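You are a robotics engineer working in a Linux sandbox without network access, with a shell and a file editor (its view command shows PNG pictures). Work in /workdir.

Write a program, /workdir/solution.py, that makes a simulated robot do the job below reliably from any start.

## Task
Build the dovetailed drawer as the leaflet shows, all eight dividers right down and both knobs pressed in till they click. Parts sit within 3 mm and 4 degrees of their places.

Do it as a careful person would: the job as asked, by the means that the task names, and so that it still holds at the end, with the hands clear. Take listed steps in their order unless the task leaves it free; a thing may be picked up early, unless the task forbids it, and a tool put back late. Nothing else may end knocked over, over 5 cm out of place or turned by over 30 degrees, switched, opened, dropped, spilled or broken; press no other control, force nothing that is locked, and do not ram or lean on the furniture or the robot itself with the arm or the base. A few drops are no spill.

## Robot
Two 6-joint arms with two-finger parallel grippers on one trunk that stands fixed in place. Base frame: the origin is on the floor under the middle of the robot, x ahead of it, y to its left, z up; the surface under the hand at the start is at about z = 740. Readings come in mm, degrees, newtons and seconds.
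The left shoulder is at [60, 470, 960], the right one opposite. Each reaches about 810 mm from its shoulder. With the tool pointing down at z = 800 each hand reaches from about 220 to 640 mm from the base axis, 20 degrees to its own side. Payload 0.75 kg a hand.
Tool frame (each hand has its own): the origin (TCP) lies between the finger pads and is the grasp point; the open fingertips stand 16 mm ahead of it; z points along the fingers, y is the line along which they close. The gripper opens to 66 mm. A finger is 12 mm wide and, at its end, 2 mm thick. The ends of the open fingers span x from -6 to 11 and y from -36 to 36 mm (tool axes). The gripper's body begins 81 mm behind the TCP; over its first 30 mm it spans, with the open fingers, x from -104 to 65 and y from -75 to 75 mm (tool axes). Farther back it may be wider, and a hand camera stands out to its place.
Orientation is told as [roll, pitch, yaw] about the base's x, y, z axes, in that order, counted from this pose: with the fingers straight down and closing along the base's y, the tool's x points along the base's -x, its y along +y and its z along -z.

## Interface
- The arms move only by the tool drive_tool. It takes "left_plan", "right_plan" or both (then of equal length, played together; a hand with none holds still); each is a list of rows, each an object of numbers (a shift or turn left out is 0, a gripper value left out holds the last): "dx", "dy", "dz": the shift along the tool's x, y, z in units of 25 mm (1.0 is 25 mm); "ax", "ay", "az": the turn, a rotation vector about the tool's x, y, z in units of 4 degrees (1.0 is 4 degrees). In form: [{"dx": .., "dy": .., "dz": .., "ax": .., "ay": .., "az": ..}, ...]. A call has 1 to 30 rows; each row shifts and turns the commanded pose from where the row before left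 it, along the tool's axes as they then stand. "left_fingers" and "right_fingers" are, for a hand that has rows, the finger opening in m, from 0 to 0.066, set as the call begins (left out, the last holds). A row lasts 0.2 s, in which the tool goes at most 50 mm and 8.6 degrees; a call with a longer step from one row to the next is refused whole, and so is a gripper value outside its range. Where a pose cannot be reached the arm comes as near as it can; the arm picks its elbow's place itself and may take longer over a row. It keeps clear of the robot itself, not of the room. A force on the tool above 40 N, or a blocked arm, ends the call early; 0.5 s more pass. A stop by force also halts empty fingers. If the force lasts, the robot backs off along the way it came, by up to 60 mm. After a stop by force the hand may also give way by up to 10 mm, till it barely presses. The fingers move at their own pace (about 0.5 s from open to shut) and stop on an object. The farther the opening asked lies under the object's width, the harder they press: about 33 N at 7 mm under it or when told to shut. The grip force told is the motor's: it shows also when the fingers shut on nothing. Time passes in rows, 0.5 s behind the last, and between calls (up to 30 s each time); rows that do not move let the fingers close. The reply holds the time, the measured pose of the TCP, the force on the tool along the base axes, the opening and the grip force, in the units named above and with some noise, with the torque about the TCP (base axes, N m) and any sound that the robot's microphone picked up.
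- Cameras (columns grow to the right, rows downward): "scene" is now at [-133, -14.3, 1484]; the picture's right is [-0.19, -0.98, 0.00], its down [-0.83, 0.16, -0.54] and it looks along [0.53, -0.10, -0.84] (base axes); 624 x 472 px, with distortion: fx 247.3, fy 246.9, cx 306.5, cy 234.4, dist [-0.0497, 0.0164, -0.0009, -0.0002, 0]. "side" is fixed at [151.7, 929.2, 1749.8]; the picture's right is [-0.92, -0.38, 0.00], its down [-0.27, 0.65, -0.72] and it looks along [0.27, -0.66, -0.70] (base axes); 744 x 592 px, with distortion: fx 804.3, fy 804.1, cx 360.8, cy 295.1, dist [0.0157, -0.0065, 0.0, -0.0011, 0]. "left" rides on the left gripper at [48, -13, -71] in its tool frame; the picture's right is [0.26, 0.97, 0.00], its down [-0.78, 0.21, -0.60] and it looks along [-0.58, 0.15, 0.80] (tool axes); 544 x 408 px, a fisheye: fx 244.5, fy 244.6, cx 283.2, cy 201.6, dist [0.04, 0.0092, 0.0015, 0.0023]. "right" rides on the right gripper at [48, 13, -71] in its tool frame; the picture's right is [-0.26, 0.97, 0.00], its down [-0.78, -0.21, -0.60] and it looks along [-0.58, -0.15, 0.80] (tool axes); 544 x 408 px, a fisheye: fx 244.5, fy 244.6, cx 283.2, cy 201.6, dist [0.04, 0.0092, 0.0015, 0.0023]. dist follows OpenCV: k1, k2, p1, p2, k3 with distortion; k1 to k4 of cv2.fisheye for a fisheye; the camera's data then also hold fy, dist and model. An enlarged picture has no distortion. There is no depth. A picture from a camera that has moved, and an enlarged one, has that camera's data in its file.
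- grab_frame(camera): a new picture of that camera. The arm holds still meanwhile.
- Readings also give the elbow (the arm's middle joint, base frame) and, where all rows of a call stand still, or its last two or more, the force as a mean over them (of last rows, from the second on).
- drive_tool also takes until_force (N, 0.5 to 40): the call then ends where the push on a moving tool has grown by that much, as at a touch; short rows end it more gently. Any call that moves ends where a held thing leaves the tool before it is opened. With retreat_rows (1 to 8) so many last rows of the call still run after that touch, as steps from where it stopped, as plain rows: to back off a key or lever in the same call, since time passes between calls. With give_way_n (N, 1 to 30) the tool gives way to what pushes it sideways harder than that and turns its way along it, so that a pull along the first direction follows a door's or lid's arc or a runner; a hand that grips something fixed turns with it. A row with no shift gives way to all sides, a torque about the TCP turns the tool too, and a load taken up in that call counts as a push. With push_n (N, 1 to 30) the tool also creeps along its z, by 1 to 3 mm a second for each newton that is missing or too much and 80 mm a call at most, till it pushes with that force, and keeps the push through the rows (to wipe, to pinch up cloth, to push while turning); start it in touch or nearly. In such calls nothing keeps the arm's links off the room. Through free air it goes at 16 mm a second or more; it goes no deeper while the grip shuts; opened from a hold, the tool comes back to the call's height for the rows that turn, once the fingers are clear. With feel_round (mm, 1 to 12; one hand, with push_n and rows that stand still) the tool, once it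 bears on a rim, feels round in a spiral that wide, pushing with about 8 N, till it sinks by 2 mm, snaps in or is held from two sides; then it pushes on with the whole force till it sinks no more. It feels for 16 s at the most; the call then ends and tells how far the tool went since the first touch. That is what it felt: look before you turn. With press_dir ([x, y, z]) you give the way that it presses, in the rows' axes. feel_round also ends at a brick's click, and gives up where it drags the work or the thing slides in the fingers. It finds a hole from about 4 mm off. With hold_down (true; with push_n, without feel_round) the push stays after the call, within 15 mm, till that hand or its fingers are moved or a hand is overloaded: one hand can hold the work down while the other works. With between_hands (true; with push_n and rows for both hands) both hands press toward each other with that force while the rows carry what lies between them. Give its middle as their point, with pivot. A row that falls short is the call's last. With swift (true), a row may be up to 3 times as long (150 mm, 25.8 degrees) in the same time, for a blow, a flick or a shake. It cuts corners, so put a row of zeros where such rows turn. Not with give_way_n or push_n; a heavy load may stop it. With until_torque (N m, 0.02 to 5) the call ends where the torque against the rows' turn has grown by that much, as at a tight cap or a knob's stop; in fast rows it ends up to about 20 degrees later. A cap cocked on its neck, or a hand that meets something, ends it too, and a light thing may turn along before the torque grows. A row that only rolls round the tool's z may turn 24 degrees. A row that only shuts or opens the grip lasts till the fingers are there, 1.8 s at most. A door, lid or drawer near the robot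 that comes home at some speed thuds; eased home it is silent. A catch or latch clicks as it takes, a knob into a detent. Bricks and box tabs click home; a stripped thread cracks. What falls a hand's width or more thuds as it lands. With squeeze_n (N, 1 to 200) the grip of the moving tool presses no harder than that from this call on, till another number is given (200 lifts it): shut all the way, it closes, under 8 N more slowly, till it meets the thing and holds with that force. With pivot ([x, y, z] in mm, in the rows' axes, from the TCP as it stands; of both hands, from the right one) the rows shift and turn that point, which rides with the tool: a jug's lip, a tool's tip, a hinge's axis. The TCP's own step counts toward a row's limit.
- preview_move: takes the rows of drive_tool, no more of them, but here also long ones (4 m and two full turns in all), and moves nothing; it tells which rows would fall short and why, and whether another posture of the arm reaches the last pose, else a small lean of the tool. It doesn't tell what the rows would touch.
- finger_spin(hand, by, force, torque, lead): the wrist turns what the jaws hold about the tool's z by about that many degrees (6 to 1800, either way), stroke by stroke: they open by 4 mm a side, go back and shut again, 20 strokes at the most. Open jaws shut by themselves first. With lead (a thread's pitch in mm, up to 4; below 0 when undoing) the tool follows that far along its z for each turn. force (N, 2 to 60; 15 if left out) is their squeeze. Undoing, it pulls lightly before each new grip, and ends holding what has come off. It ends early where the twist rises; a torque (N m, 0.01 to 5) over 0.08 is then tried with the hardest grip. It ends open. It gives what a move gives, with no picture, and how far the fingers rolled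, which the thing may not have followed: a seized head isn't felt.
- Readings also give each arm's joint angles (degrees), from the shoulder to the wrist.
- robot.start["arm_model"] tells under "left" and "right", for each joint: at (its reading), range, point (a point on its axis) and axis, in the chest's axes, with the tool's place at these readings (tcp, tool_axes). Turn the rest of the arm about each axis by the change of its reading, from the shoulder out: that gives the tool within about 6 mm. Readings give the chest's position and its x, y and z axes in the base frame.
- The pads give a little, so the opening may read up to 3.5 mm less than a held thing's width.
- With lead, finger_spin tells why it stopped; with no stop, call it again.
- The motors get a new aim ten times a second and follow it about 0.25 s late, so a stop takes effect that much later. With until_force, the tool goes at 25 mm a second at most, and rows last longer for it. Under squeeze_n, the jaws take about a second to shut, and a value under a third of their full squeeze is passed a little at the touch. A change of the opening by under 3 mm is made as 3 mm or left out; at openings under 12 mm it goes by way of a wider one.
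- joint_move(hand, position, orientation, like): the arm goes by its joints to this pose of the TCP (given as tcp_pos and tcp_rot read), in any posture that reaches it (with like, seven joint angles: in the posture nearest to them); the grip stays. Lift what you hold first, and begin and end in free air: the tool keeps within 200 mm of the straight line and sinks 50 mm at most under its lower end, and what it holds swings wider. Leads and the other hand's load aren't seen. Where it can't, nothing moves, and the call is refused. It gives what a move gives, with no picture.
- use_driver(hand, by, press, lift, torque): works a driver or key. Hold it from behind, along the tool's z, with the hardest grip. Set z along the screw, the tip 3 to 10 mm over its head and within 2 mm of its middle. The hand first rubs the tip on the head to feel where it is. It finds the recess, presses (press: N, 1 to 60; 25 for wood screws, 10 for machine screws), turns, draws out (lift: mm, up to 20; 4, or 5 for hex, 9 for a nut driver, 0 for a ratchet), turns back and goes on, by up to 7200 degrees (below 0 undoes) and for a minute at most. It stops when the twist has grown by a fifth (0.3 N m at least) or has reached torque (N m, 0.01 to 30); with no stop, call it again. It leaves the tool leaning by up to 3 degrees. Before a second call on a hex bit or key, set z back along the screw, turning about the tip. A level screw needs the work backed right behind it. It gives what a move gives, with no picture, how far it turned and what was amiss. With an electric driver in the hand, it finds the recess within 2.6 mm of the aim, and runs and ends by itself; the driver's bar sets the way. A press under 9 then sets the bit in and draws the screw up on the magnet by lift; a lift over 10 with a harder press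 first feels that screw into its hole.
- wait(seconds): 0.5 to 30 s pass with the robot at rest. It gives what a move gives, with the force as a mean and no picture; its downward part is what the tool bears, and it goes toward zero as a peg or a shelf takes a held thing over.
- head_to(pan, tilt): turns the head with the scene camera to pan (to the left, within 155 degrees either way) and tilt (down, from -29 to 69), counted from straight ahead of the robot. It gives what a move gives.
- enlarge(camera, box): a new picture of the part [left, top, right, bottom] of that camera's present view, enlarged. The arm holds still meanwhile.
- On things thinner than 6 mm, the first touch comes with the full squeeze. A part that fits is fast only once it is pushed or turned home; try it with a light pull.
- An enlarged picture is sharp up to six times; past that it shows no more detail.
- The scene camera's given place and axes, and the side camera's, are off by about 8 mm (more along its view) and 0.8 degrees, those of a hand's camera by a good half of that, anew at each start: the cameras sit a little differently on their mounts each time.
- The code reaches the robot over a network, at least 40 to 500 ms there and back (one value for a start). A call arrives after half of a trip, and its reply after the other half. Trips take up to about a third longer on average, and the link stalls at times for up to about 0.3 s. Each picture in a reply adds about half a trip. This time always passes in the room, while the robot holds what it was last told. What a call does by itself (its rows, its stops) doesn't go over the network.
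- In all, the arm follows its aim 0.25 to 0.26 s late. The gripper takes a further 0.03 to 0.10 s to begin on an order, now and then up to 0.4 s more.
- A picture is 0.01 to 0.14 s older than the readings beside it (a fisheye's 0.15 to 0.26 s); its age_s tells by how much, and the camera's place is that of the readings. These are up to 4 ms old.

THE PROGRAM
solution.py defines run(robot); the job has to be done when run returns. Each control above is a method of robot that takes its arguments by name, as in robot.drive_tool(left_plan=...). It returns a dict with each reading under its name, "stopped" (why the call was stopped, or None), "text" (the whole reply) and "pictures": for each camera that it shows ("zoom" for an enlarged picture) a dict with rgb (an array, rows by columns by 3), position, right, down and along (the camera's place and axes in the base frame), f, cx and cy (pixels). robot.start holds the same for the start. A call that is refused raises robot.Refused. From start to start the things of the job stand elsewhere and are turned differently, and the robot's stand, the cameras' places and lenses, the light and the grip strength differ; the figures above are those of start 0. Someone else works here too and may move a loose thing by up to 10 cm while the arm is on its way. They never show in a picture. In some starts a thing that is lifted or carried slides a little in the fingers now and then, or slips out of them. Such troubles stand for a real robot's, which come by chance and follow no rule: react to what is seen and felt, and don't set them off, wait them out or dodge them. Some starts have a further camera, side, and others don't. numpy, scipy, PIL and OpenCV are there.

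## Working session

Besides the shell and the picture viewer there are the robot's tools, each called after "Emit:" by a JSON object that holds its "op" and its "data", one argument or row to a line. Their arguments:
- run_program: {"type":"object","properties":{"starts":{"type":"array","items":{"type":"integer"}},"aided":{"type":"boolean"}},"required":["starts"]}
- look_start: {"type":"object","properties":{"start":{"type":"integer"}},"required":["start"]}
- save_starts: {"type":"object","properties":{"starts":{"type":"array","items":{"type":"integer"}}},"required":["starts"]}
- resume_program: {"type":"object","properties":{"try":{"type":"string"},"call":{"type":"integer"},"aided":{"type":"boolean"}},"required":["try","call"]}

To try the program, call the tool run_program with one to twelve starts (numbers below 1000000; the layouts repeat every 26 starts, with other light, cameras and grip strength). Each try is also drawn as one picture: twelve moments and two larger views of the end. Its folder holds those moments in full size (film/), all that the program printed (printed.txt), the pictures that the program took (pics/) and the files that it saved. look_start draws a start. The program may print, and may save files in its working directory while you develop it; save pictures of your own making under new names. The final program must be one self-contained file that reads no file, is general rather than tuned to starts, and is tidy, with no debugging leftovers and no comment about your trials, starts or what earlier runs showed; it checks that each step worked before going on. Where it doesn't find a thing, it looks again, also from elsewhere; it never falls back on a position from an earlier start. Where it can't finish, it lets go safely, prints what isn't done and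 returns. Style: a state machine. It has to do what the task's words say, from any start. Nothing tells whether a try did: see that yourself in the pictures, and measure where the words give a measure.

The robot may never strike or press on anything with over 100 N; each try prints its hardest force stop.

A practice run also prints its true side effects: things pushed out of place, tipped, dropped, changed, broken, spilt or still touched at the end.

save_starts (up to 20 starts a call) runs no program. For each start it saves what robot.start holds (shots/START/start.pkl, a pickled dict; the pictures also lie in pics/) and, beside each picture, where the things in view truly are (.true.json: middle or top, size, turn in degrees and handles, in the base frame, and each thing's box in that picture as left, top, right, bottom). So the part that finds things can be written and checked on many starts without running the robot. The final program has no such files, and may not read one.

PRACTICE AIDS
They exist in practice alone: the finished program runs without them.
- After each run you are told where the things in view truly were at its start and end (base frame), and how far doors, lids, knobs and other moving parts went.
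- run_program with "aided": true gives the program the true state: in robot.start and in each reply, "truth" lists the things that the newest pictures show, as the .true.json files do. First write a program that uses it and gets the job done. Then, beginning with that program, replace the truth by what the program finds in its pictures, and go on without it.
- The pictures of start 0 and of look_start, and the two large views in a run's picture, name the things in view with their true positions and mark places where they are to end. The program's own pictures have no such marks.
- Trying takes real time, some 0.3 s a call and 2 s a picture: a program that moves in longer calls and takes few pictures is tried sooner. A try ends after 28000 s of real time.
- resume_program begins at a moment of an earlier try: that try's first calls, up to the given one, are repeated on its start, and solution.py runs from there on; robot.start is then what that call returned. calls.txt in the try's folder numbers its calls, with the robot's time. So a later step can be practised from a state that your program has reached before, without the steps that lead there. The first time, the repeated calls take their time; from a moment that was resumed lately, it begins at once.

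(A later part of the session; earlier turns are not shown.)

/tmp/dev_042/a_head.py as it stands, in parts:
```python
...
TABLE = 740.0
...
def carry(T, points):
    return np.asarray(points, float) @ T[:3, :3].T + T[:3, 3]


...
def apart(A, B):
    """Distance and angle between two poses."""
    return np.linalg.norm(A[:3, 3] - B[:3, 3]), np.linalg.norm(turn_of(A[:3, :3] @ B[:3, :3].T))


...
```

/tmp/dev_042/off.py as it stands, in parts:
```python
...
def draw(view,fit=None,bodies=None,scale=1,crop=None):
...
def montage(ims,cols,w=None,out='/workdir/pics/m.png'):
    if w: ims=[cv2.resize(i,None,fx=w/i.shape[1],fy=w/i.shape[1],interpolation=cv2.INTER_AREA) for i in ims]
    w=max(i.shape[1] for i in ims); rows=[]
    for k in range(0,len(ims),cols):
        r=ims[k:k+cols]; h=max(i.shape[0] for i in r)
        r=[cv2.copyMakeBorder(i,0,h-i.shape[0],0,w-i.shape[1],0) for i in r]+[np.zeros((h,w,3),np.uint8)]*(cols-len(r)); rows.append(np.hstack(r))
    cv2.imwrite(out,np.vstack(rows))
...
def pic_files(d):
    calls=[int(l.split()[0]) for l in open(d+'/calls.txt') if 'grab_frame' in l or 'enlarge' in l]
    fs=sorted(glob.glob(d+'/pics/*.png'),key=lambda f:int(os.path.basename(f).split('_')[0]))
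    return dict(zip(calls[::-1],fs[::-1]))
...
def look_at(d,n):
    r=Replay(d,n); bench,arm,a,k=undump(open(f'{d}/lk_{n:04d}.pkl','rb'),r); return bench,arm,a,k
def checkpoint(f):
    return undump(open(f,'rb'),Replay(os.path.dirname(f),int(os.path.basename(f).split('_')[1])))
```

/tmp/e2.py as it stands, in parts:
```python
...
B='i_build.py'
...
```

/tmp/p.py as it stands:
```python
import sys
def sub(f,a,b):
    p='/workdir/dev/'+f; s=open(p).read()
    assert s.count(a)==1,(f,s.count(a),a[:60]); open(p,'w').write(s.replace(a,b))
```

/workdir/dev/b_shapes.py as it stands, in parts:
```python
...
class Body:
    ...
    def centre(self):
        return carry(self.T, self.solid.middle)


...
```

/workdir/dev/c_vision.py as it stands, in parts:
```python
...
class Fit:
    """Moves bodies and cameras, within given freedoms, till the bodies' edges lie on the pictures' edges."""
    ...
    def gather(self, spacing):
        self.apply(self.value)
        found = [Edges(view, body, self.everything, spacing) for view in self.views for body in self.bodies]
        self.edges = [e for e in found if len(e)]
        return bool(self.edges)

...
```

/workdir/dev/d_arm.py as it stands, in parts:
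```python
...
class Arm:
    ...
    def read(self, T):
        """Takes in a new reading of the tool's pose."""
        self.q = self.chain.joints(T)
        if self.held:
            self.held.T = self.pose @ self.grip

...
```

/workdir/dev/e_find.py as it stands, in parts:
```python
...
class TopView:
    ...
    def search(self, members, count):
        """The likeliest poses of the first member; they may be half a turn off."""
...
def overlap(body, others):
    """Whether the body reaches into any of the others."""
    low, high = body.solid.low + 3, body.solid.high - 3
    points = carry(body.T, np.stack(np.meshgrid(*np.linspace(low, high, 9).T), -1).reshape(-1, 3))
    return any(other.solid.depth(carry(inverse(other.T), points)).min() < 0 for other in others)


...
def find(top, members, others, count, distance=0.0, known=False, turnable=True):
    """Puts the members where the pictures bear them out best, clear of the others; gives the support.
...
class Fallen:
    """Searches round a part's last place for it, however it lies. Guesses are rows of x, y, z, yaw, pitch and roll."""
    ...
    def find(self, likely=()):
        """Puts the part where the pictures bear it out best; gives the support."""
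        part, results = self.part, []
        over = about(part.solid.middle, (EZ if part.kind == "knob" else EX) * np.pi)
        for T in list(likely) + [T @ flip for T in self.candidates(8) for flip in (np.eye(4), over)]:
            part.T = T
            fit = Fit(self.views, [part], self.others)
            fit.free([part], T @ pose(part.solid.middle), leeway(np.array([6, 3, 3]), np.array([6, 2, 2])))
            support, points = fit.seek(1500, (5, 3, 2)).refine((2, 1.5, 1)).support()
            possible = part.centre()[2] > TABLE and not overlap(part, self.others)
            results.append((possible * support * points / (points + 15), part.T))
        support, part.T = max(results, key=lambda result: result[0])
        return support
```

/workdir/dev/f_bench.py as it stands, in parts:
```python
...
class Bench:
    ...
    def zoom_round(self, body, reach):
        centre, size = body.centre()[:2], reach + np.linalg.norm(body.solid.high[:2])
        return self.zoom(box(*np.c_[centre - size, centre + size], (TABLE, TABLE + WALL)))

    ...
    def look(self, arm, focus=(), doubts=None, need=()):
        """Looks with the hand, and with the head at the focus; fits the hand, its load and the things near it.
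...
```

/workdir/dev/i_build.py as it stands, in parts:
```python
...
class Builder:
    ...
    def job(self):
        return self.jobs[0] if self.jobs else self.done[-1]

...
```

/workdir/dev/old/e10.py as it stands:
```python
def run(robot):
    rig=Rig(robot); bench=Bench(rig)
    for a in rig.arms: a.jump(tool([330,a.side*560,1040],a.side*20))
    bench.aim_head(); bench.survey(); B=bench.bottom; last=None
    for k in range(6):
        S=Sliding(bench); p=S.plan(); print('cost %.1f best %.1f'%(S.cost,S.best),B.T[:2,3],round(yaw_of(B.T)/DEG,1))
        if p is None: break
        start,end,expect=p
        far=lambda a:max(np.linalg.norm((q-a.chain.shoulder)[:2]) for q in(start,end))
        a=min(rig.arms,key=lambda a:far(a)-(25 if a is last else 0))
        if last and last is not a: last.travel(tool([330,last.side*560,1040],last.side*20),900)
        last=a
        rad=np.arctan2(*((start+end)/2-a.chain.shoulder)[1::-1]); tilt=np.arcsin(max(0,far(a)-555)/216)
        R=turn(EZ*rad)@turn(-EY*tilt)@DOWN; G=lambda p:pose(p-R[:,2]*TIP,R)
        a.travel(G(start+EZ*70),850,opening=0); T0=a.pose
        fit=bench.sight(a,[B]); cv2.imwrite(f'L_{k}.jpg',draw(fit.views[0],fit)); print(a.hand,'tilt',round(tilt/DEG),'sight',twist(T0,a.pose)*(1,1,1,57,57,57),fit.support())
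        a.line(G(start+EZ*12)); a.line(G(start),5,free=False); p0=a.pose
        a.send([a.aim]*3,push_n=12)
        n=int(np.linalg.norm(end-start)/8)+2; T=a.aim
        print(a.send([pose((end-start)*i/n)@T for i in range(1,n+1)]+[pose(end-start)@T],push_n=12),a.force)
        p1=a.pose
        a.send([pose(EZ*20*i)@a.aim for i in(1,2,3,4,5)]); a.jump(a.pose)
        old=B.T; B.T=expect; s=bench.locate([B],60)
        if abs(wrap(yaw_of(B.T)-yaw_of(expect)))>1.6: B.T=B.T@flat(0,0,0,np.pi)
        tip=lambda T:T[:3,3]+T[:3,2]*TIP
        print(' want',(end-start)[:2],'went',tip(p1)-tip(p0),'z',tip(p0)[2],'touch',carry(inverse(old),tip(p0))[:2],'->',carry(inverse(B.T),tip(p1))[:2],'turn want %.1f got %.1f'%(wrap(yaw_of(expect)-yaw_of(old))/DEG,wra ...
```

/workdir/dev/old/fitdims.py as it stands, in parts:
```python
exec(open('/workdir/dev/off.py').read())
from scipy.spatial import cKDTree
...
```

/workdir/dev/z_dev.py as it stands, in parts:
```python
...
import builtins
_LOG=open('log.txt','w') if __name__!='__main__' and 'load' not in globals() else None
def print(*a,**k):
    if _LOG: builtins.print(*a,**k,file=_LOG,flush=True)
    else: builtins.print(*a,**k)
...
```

View /workdir/pics/m.png

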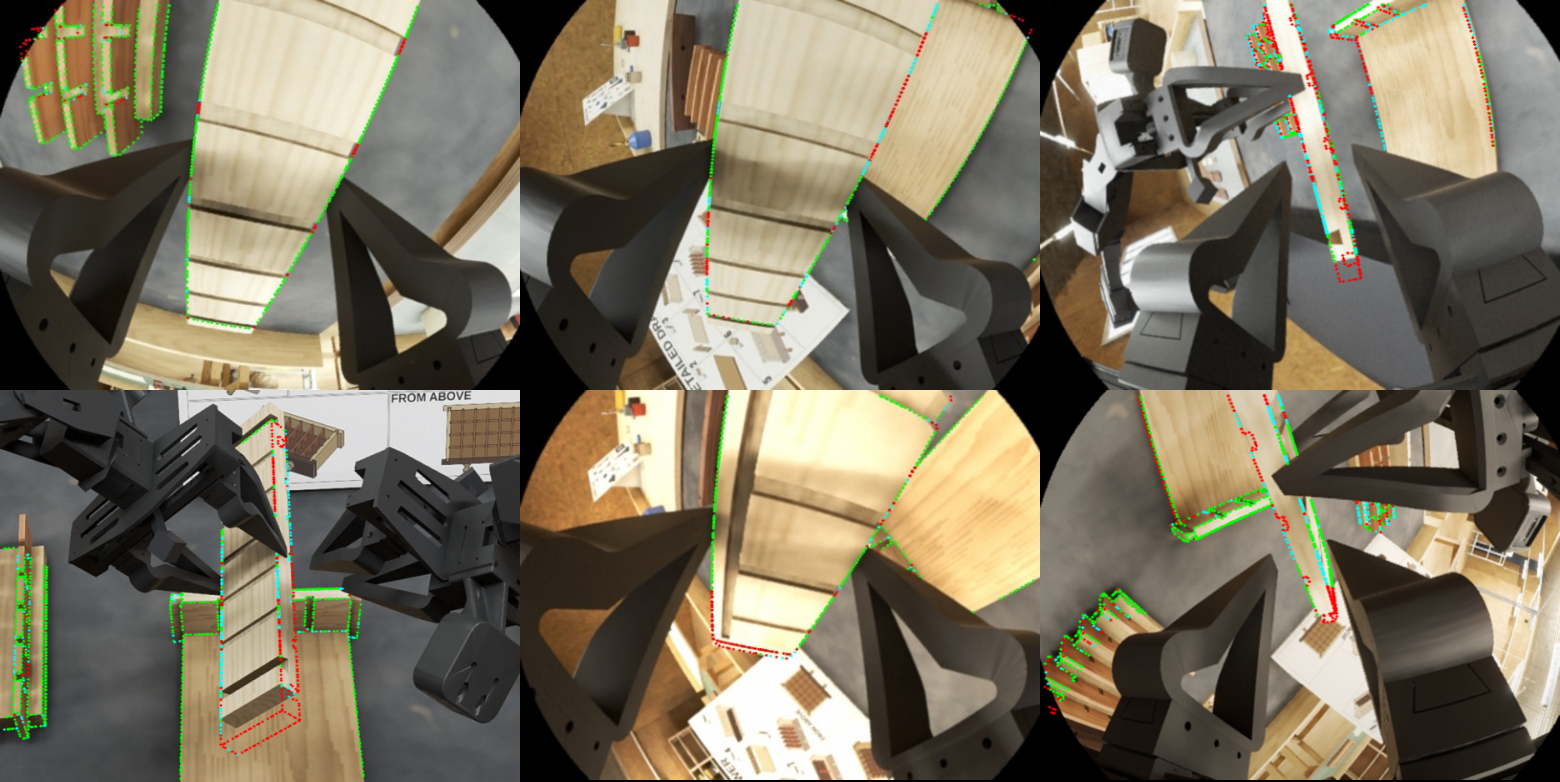

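```bash
cd /workdir; cat > /tmp/e4.py <<'E'
exec(open('/tmp/p.py').read())
sub('e_find.py',"""            possible = part.centre()[2] > TABLE and not overlap(part, self.others)
            results.append((possible * support * points / (points + 15), part.T))
        support, part.T = max(results, key=lambda result: result[0])
""","""            support *= part.centre()[2] > TABLE and not overlap(part, self.others)
            results.append(((support - 0.3) * points, support * points / (points + 15), part.T))
        _, support, part.T = max(results, key=lambda result: result[0])
        self.results = results
""")
E
python /tmp/e4.py
cat > /tmp/s1.py <<'E'
exec(open('/workdir/dev/off.py').read())
def rpy(T): return Rotation.from_matrix(T[:3,:3]).as_euler('ZYX',degrees=True).round(0)
def redo(f,reach=None,verbose=True):
    d=os.path.dirname(f); st=checkpoint(f); B=st.__self__; bench=B.bench; part=bench.lost[0]; job=B.job
    n0=int(os.path.basename(f).split('_')[1]); P=pic_files(d); n1=min(k for k in P if k>n0); B.rig.robot.n=n1-1
    reach=reach or 60+30*job.troubles; likely=[part.T]+[job.origin]*(job.origin is not None)
    head=bench.zoom_round(part,reach); t=time.time(); F=Fallen([head],part,bench.bodies,reach); s=F.find(likely)
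    def rep(F,s):
        print(d[-11:],n0,part.kind,'sup %.2f'%s,part.centre().round(0),rpy(part.T),'%.0fs'%(time.time()-t))
        R=sorted(F.results,key=lambda r:-r[0]); seen=[]
        for r in R:
            if all(apart(r[2],T)[0]>4 or apart(r[2],T)[1]>.2 for T in seen):
                if seen and verbose: print('      next %.0f/%.0f sup %.2f'%(r[0],R[0][0],r[1]),carry(r[2],part.solid.middle).round(0),rpy(r[2]))
                seen.append(r[2])
                if len(seen)>1: break
    rep(F,s); n2=min(k for k in P if k>n1)-1
    b2,arm,a,k=look_at(d,n2); hand=b2.look(arm).views[0]; t=time.time()
    F=Fallen([hand,head],part,b2.bodies,30); s=F.find(likely+[part.T]); rep(F,s)
    fit=Fit([hand,head],[part],b2.bodies); fit.gather(4); [e.search(4) for e in fit.edges]
    return [draw(v,fit) for v in (hand,head)]
if __name__=='__main__':
    ims=[]
    for f in sorted(sum((glob.glob(g) for g in sys.argv[1:]),[])): ims+=redo(f)
    montage(ims,4,400)
E
python /tmp/s1.py 'runs/043*/ck_*_search.pkl'
```

```text
043_start53 140 back sup 0.80 [ 579.00  382.00  747.00] [-176.00    0.00   90.00] 3s
      next 216/220 sup 0.79 [ 576.00  380.00  750.00] [-176.00   -0.00   90.00]
043_start53 140 back sup 0.77 [ 578.00  381.00  748.00] [-176.00    0.00   90.00] 5s
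      next 324/374 sup 0.84 [ 578.00  381.00  748.00] [-176.00    0.00  -90.00]
043_start54 81 side sup 0.79 [ 483.00  142.00  768.00] [-175.00    0.00    0.00] 3s
      next 206/209 sup 0.78 [ 479.00  141.00  773.00] [-175.00   -0.00    0.00]
043_start54 81 side sup 0.73 [ 483.00  142.00  768.00] [-175.00    0.00    0.00] 5s
      next 189/283 sup 0.61 [ 483.00  143.00  768.00] [-175.00   -1.00  180.00]
043_start56 403 long sup 0.70 [ 554.00  281.00  767.00] [171.00   0.00  -0.00] 3s
      next 78/82 sup 0.61 [ 546.00  286.00  779.00] [172.00  -1.00 -29.00]
043_start56 403 long sup 0.68 [ 552.00  281.00  768.00] [171.00  -0.00   0.00] 4s
      next 104/144 sup 0.62 [ 552.00  281.00  768.00] [171.00  -0.00 180.00]
043_start57 201 face sup 0.71 [ 535.00 -447.00  749.00] [-178.00    0.00   90.00] 3s
      next 148/151 sup 0.70 [ 531.00 -445.00  753.00] [-179.00   -0.00   90.00]
043_start57 201 face sup 0.72 [ 535.00 -447.00  749.00] [-178.00    0.00   90.00] 5s
      next 218/255 sup 0.71 [ 535.00 -448.00  748.00] [-178.00   -0.00  -90.00]
043_start58 222 face sup 0.74 [ 625.00 -380.00  764.00] [ 162.00    0.00    0.00] 3s
      next 93/139 sup 0.74 [ 623.00 -382.00  765.00] [ 162.00    0.00    5.00]
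043_start58 222 face sup 0.72 [ 621.00 -378.00  768.00] [ 162.00    0.00    0.00] 4s
      next 208/260 sup 0.61 [ 621.00 -378.00  768.00] [ 162.00    0.00  180.00]
043_start73 199 side sup 0.62 [ 538.00  245.00  768.00] [ 177.00    0.00  159.00] 2s
      next 66/111 sup 0.55 [ 567.00  245.00  764.00] [177.00  -1.00 159.00]
043_start73 199 side sup 0.71 [ 573.00  271.00  758.00] [ 177.00    0.00 -113.00] 4s
      next 241/243 sup 0.68 [ 573.00  271.00  758.00] [ 177.00    0.00   67.00]
043_start76 113 side sup 0.81 [417.00 -55.00 769.00] [  -7.00    1.00 -179.00] 3s
      next 184/186 sup 0.80 [415.00 -55.00 771.00] [-7.00  0.00  1.00]
043_start76 113 side sup 0.79 [418.00 -55.00 768.00] [-7.00 -0.00  1.00] 4s
      next 223/286 sup 0.67 [418.00 -55.00 768.00] [  -7.00    1.00 -179.00]
043_start76 309 knob sup 0.59 [644.00 -43.00 760.00] [-3.00 -0.00 -0.00] 2s
      next 6/34 sup 0.32 [ 799.00   17.00  761.00] [-62.00 -89.00 174.00]
043_start76 309 knob sup 0.52 [643.00 -43.00 761.00] [-3.00 -0.00 -0.00] 3s
      next 38/40 sup 0.52 [643.00 -43.00 762.00] [  -2.00   -1.00 -155.00]
043_start76 330 knob sup 0.57 [643.00 -43.00 761.00] [-2.00 -1.00 -0.00] 2s
      next 3/28 sup 0.29 [ 789.00   12.00  754.00] [-76.00  -7.00  13.00]
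043_start76 330 knob sup 0.57 [645.00 -43.00 760.00] [ -2.00  -1.00 -97.00] 3s
      next 45/46 sup 0.56 [645.00 -43.00 760.00] [-3.00 -1.00 80.00]
043_start76 351 knob sup 0.54 [644.00 -43.00 761.00] [-2.00 -1.00 -0.00] 3s
      next 7/21 sup 0.33 [ 805.00    4.00  754.00] [128.00 -19.00 -88.00]
043_start76 351 knob sup 0.52 [645.00 -43.00 760.00] [ -3.00  -2.00 168.00] 3s
      next 31/32 sup 0.50 [644.00 -43.00 760.00] [-2.00 -1.00 -0.00]
```

View /workdir/pics/m.png

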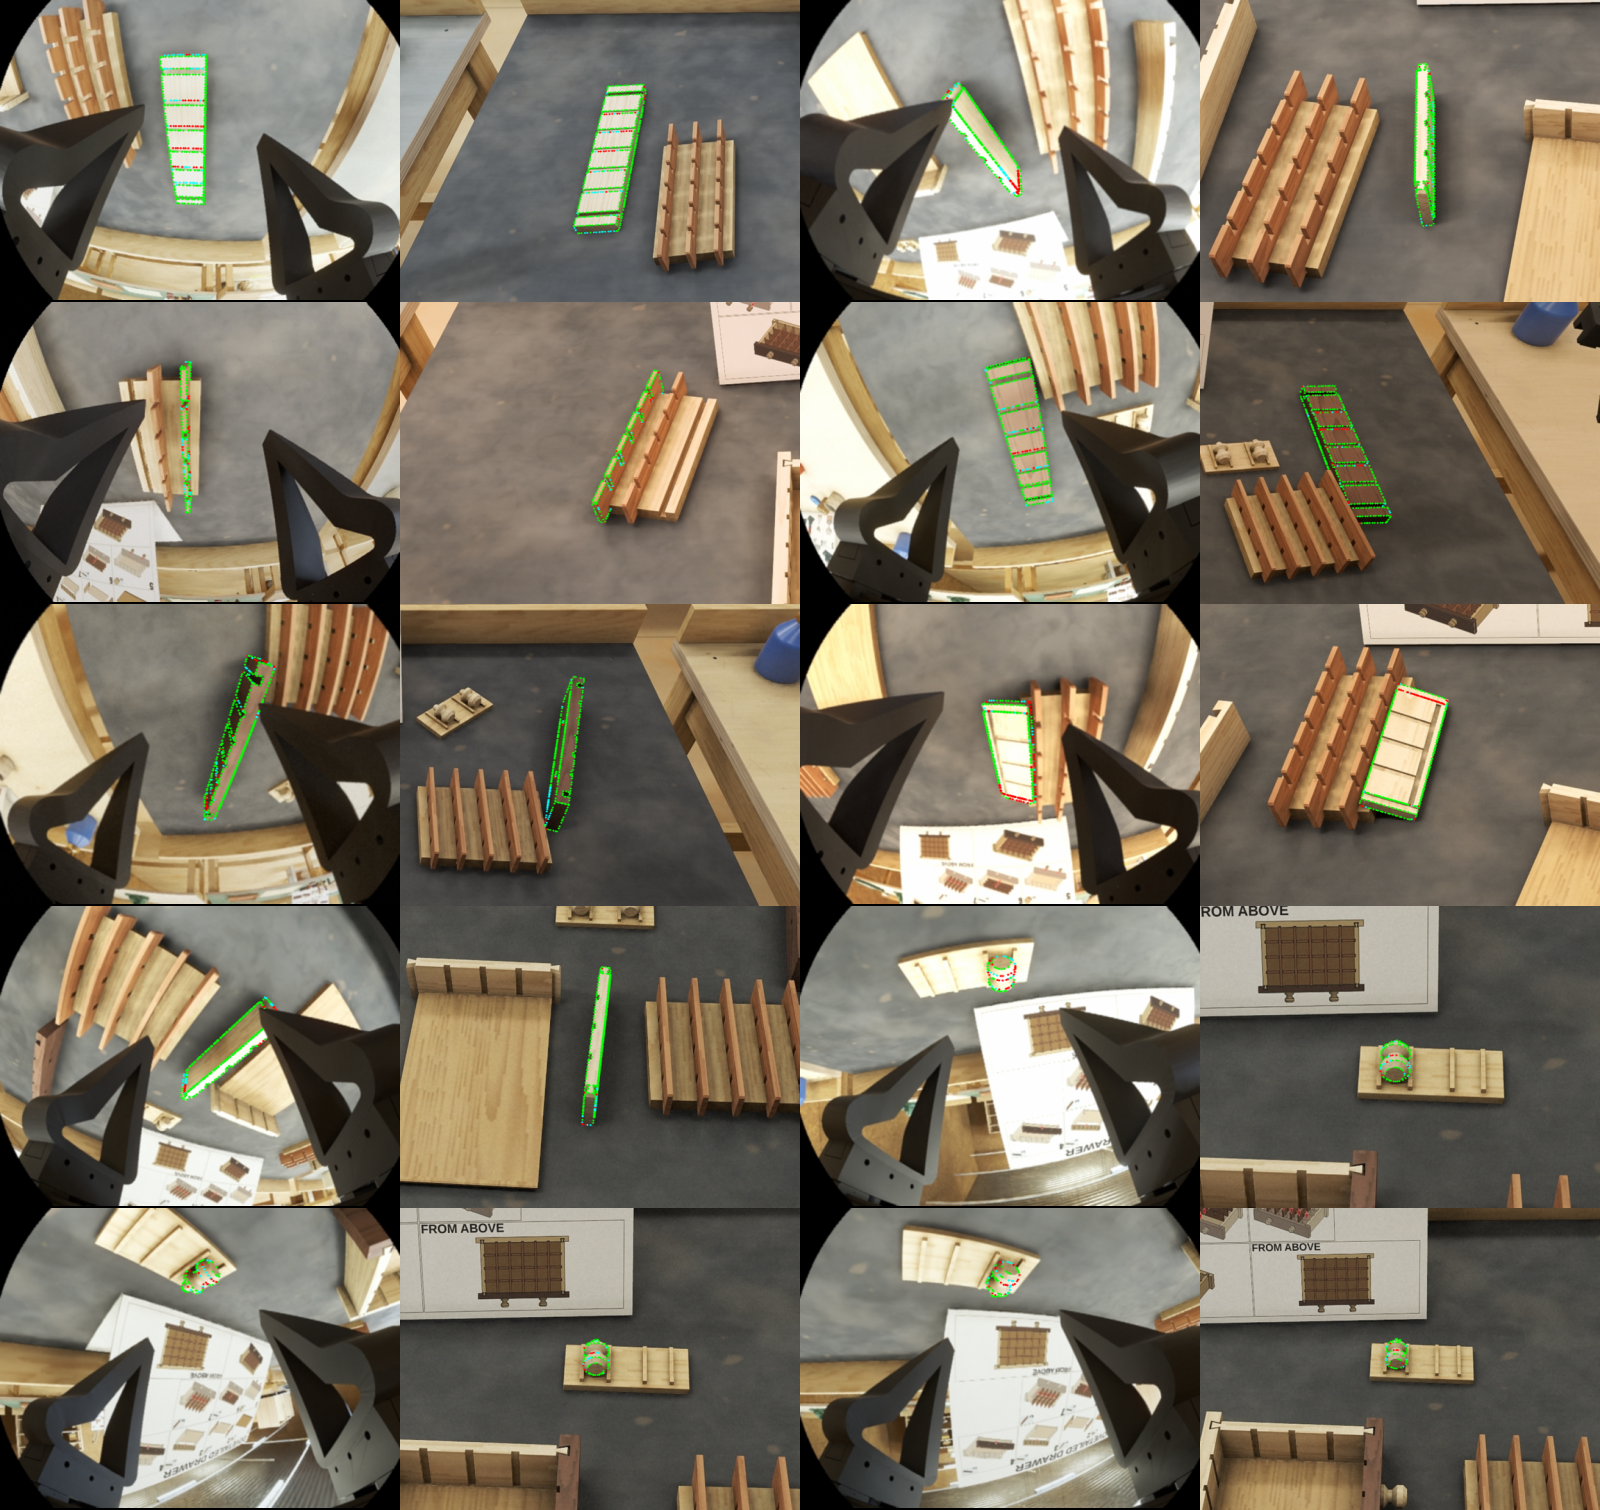

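```bash
cd /workdir; ls; wc -l dev/*.py; cat /tmp/x.py; cat /tmp/p.py
```

```text
__pycache__
dev
pics
runs
shots
solution.py
start0
    87 dev/a_head.py
   206 dev/b_shapes.py
   336 dev/c_vision.py
   333 dev/d_arm.py
   230 dev/e_find.py
   266 dev/f_bench.py
    89 dev/g_drag.py
   121 dev/h_grasp.py
   665 dev/i_build.py
     9 dev/mont.py
    76 dev/off.py
   101 dev/z_dev.py
    33 dev/z_exp.py
  2552 total
STOP=lambda b,s: b.rig.robot.n>1300 or sum(j.troubles for j in b.done+b.jobs)>8 or max(j.troubles for j in b.done+b.jobs)>4
import sys
def sub(f,a,b):
    p='/workdir/dev/'+f; s=open(p).read()
    assert s.count(a)==1,(f,s.count(a),a[:60]); open(p,'w').write(s.replace(a,b))
```

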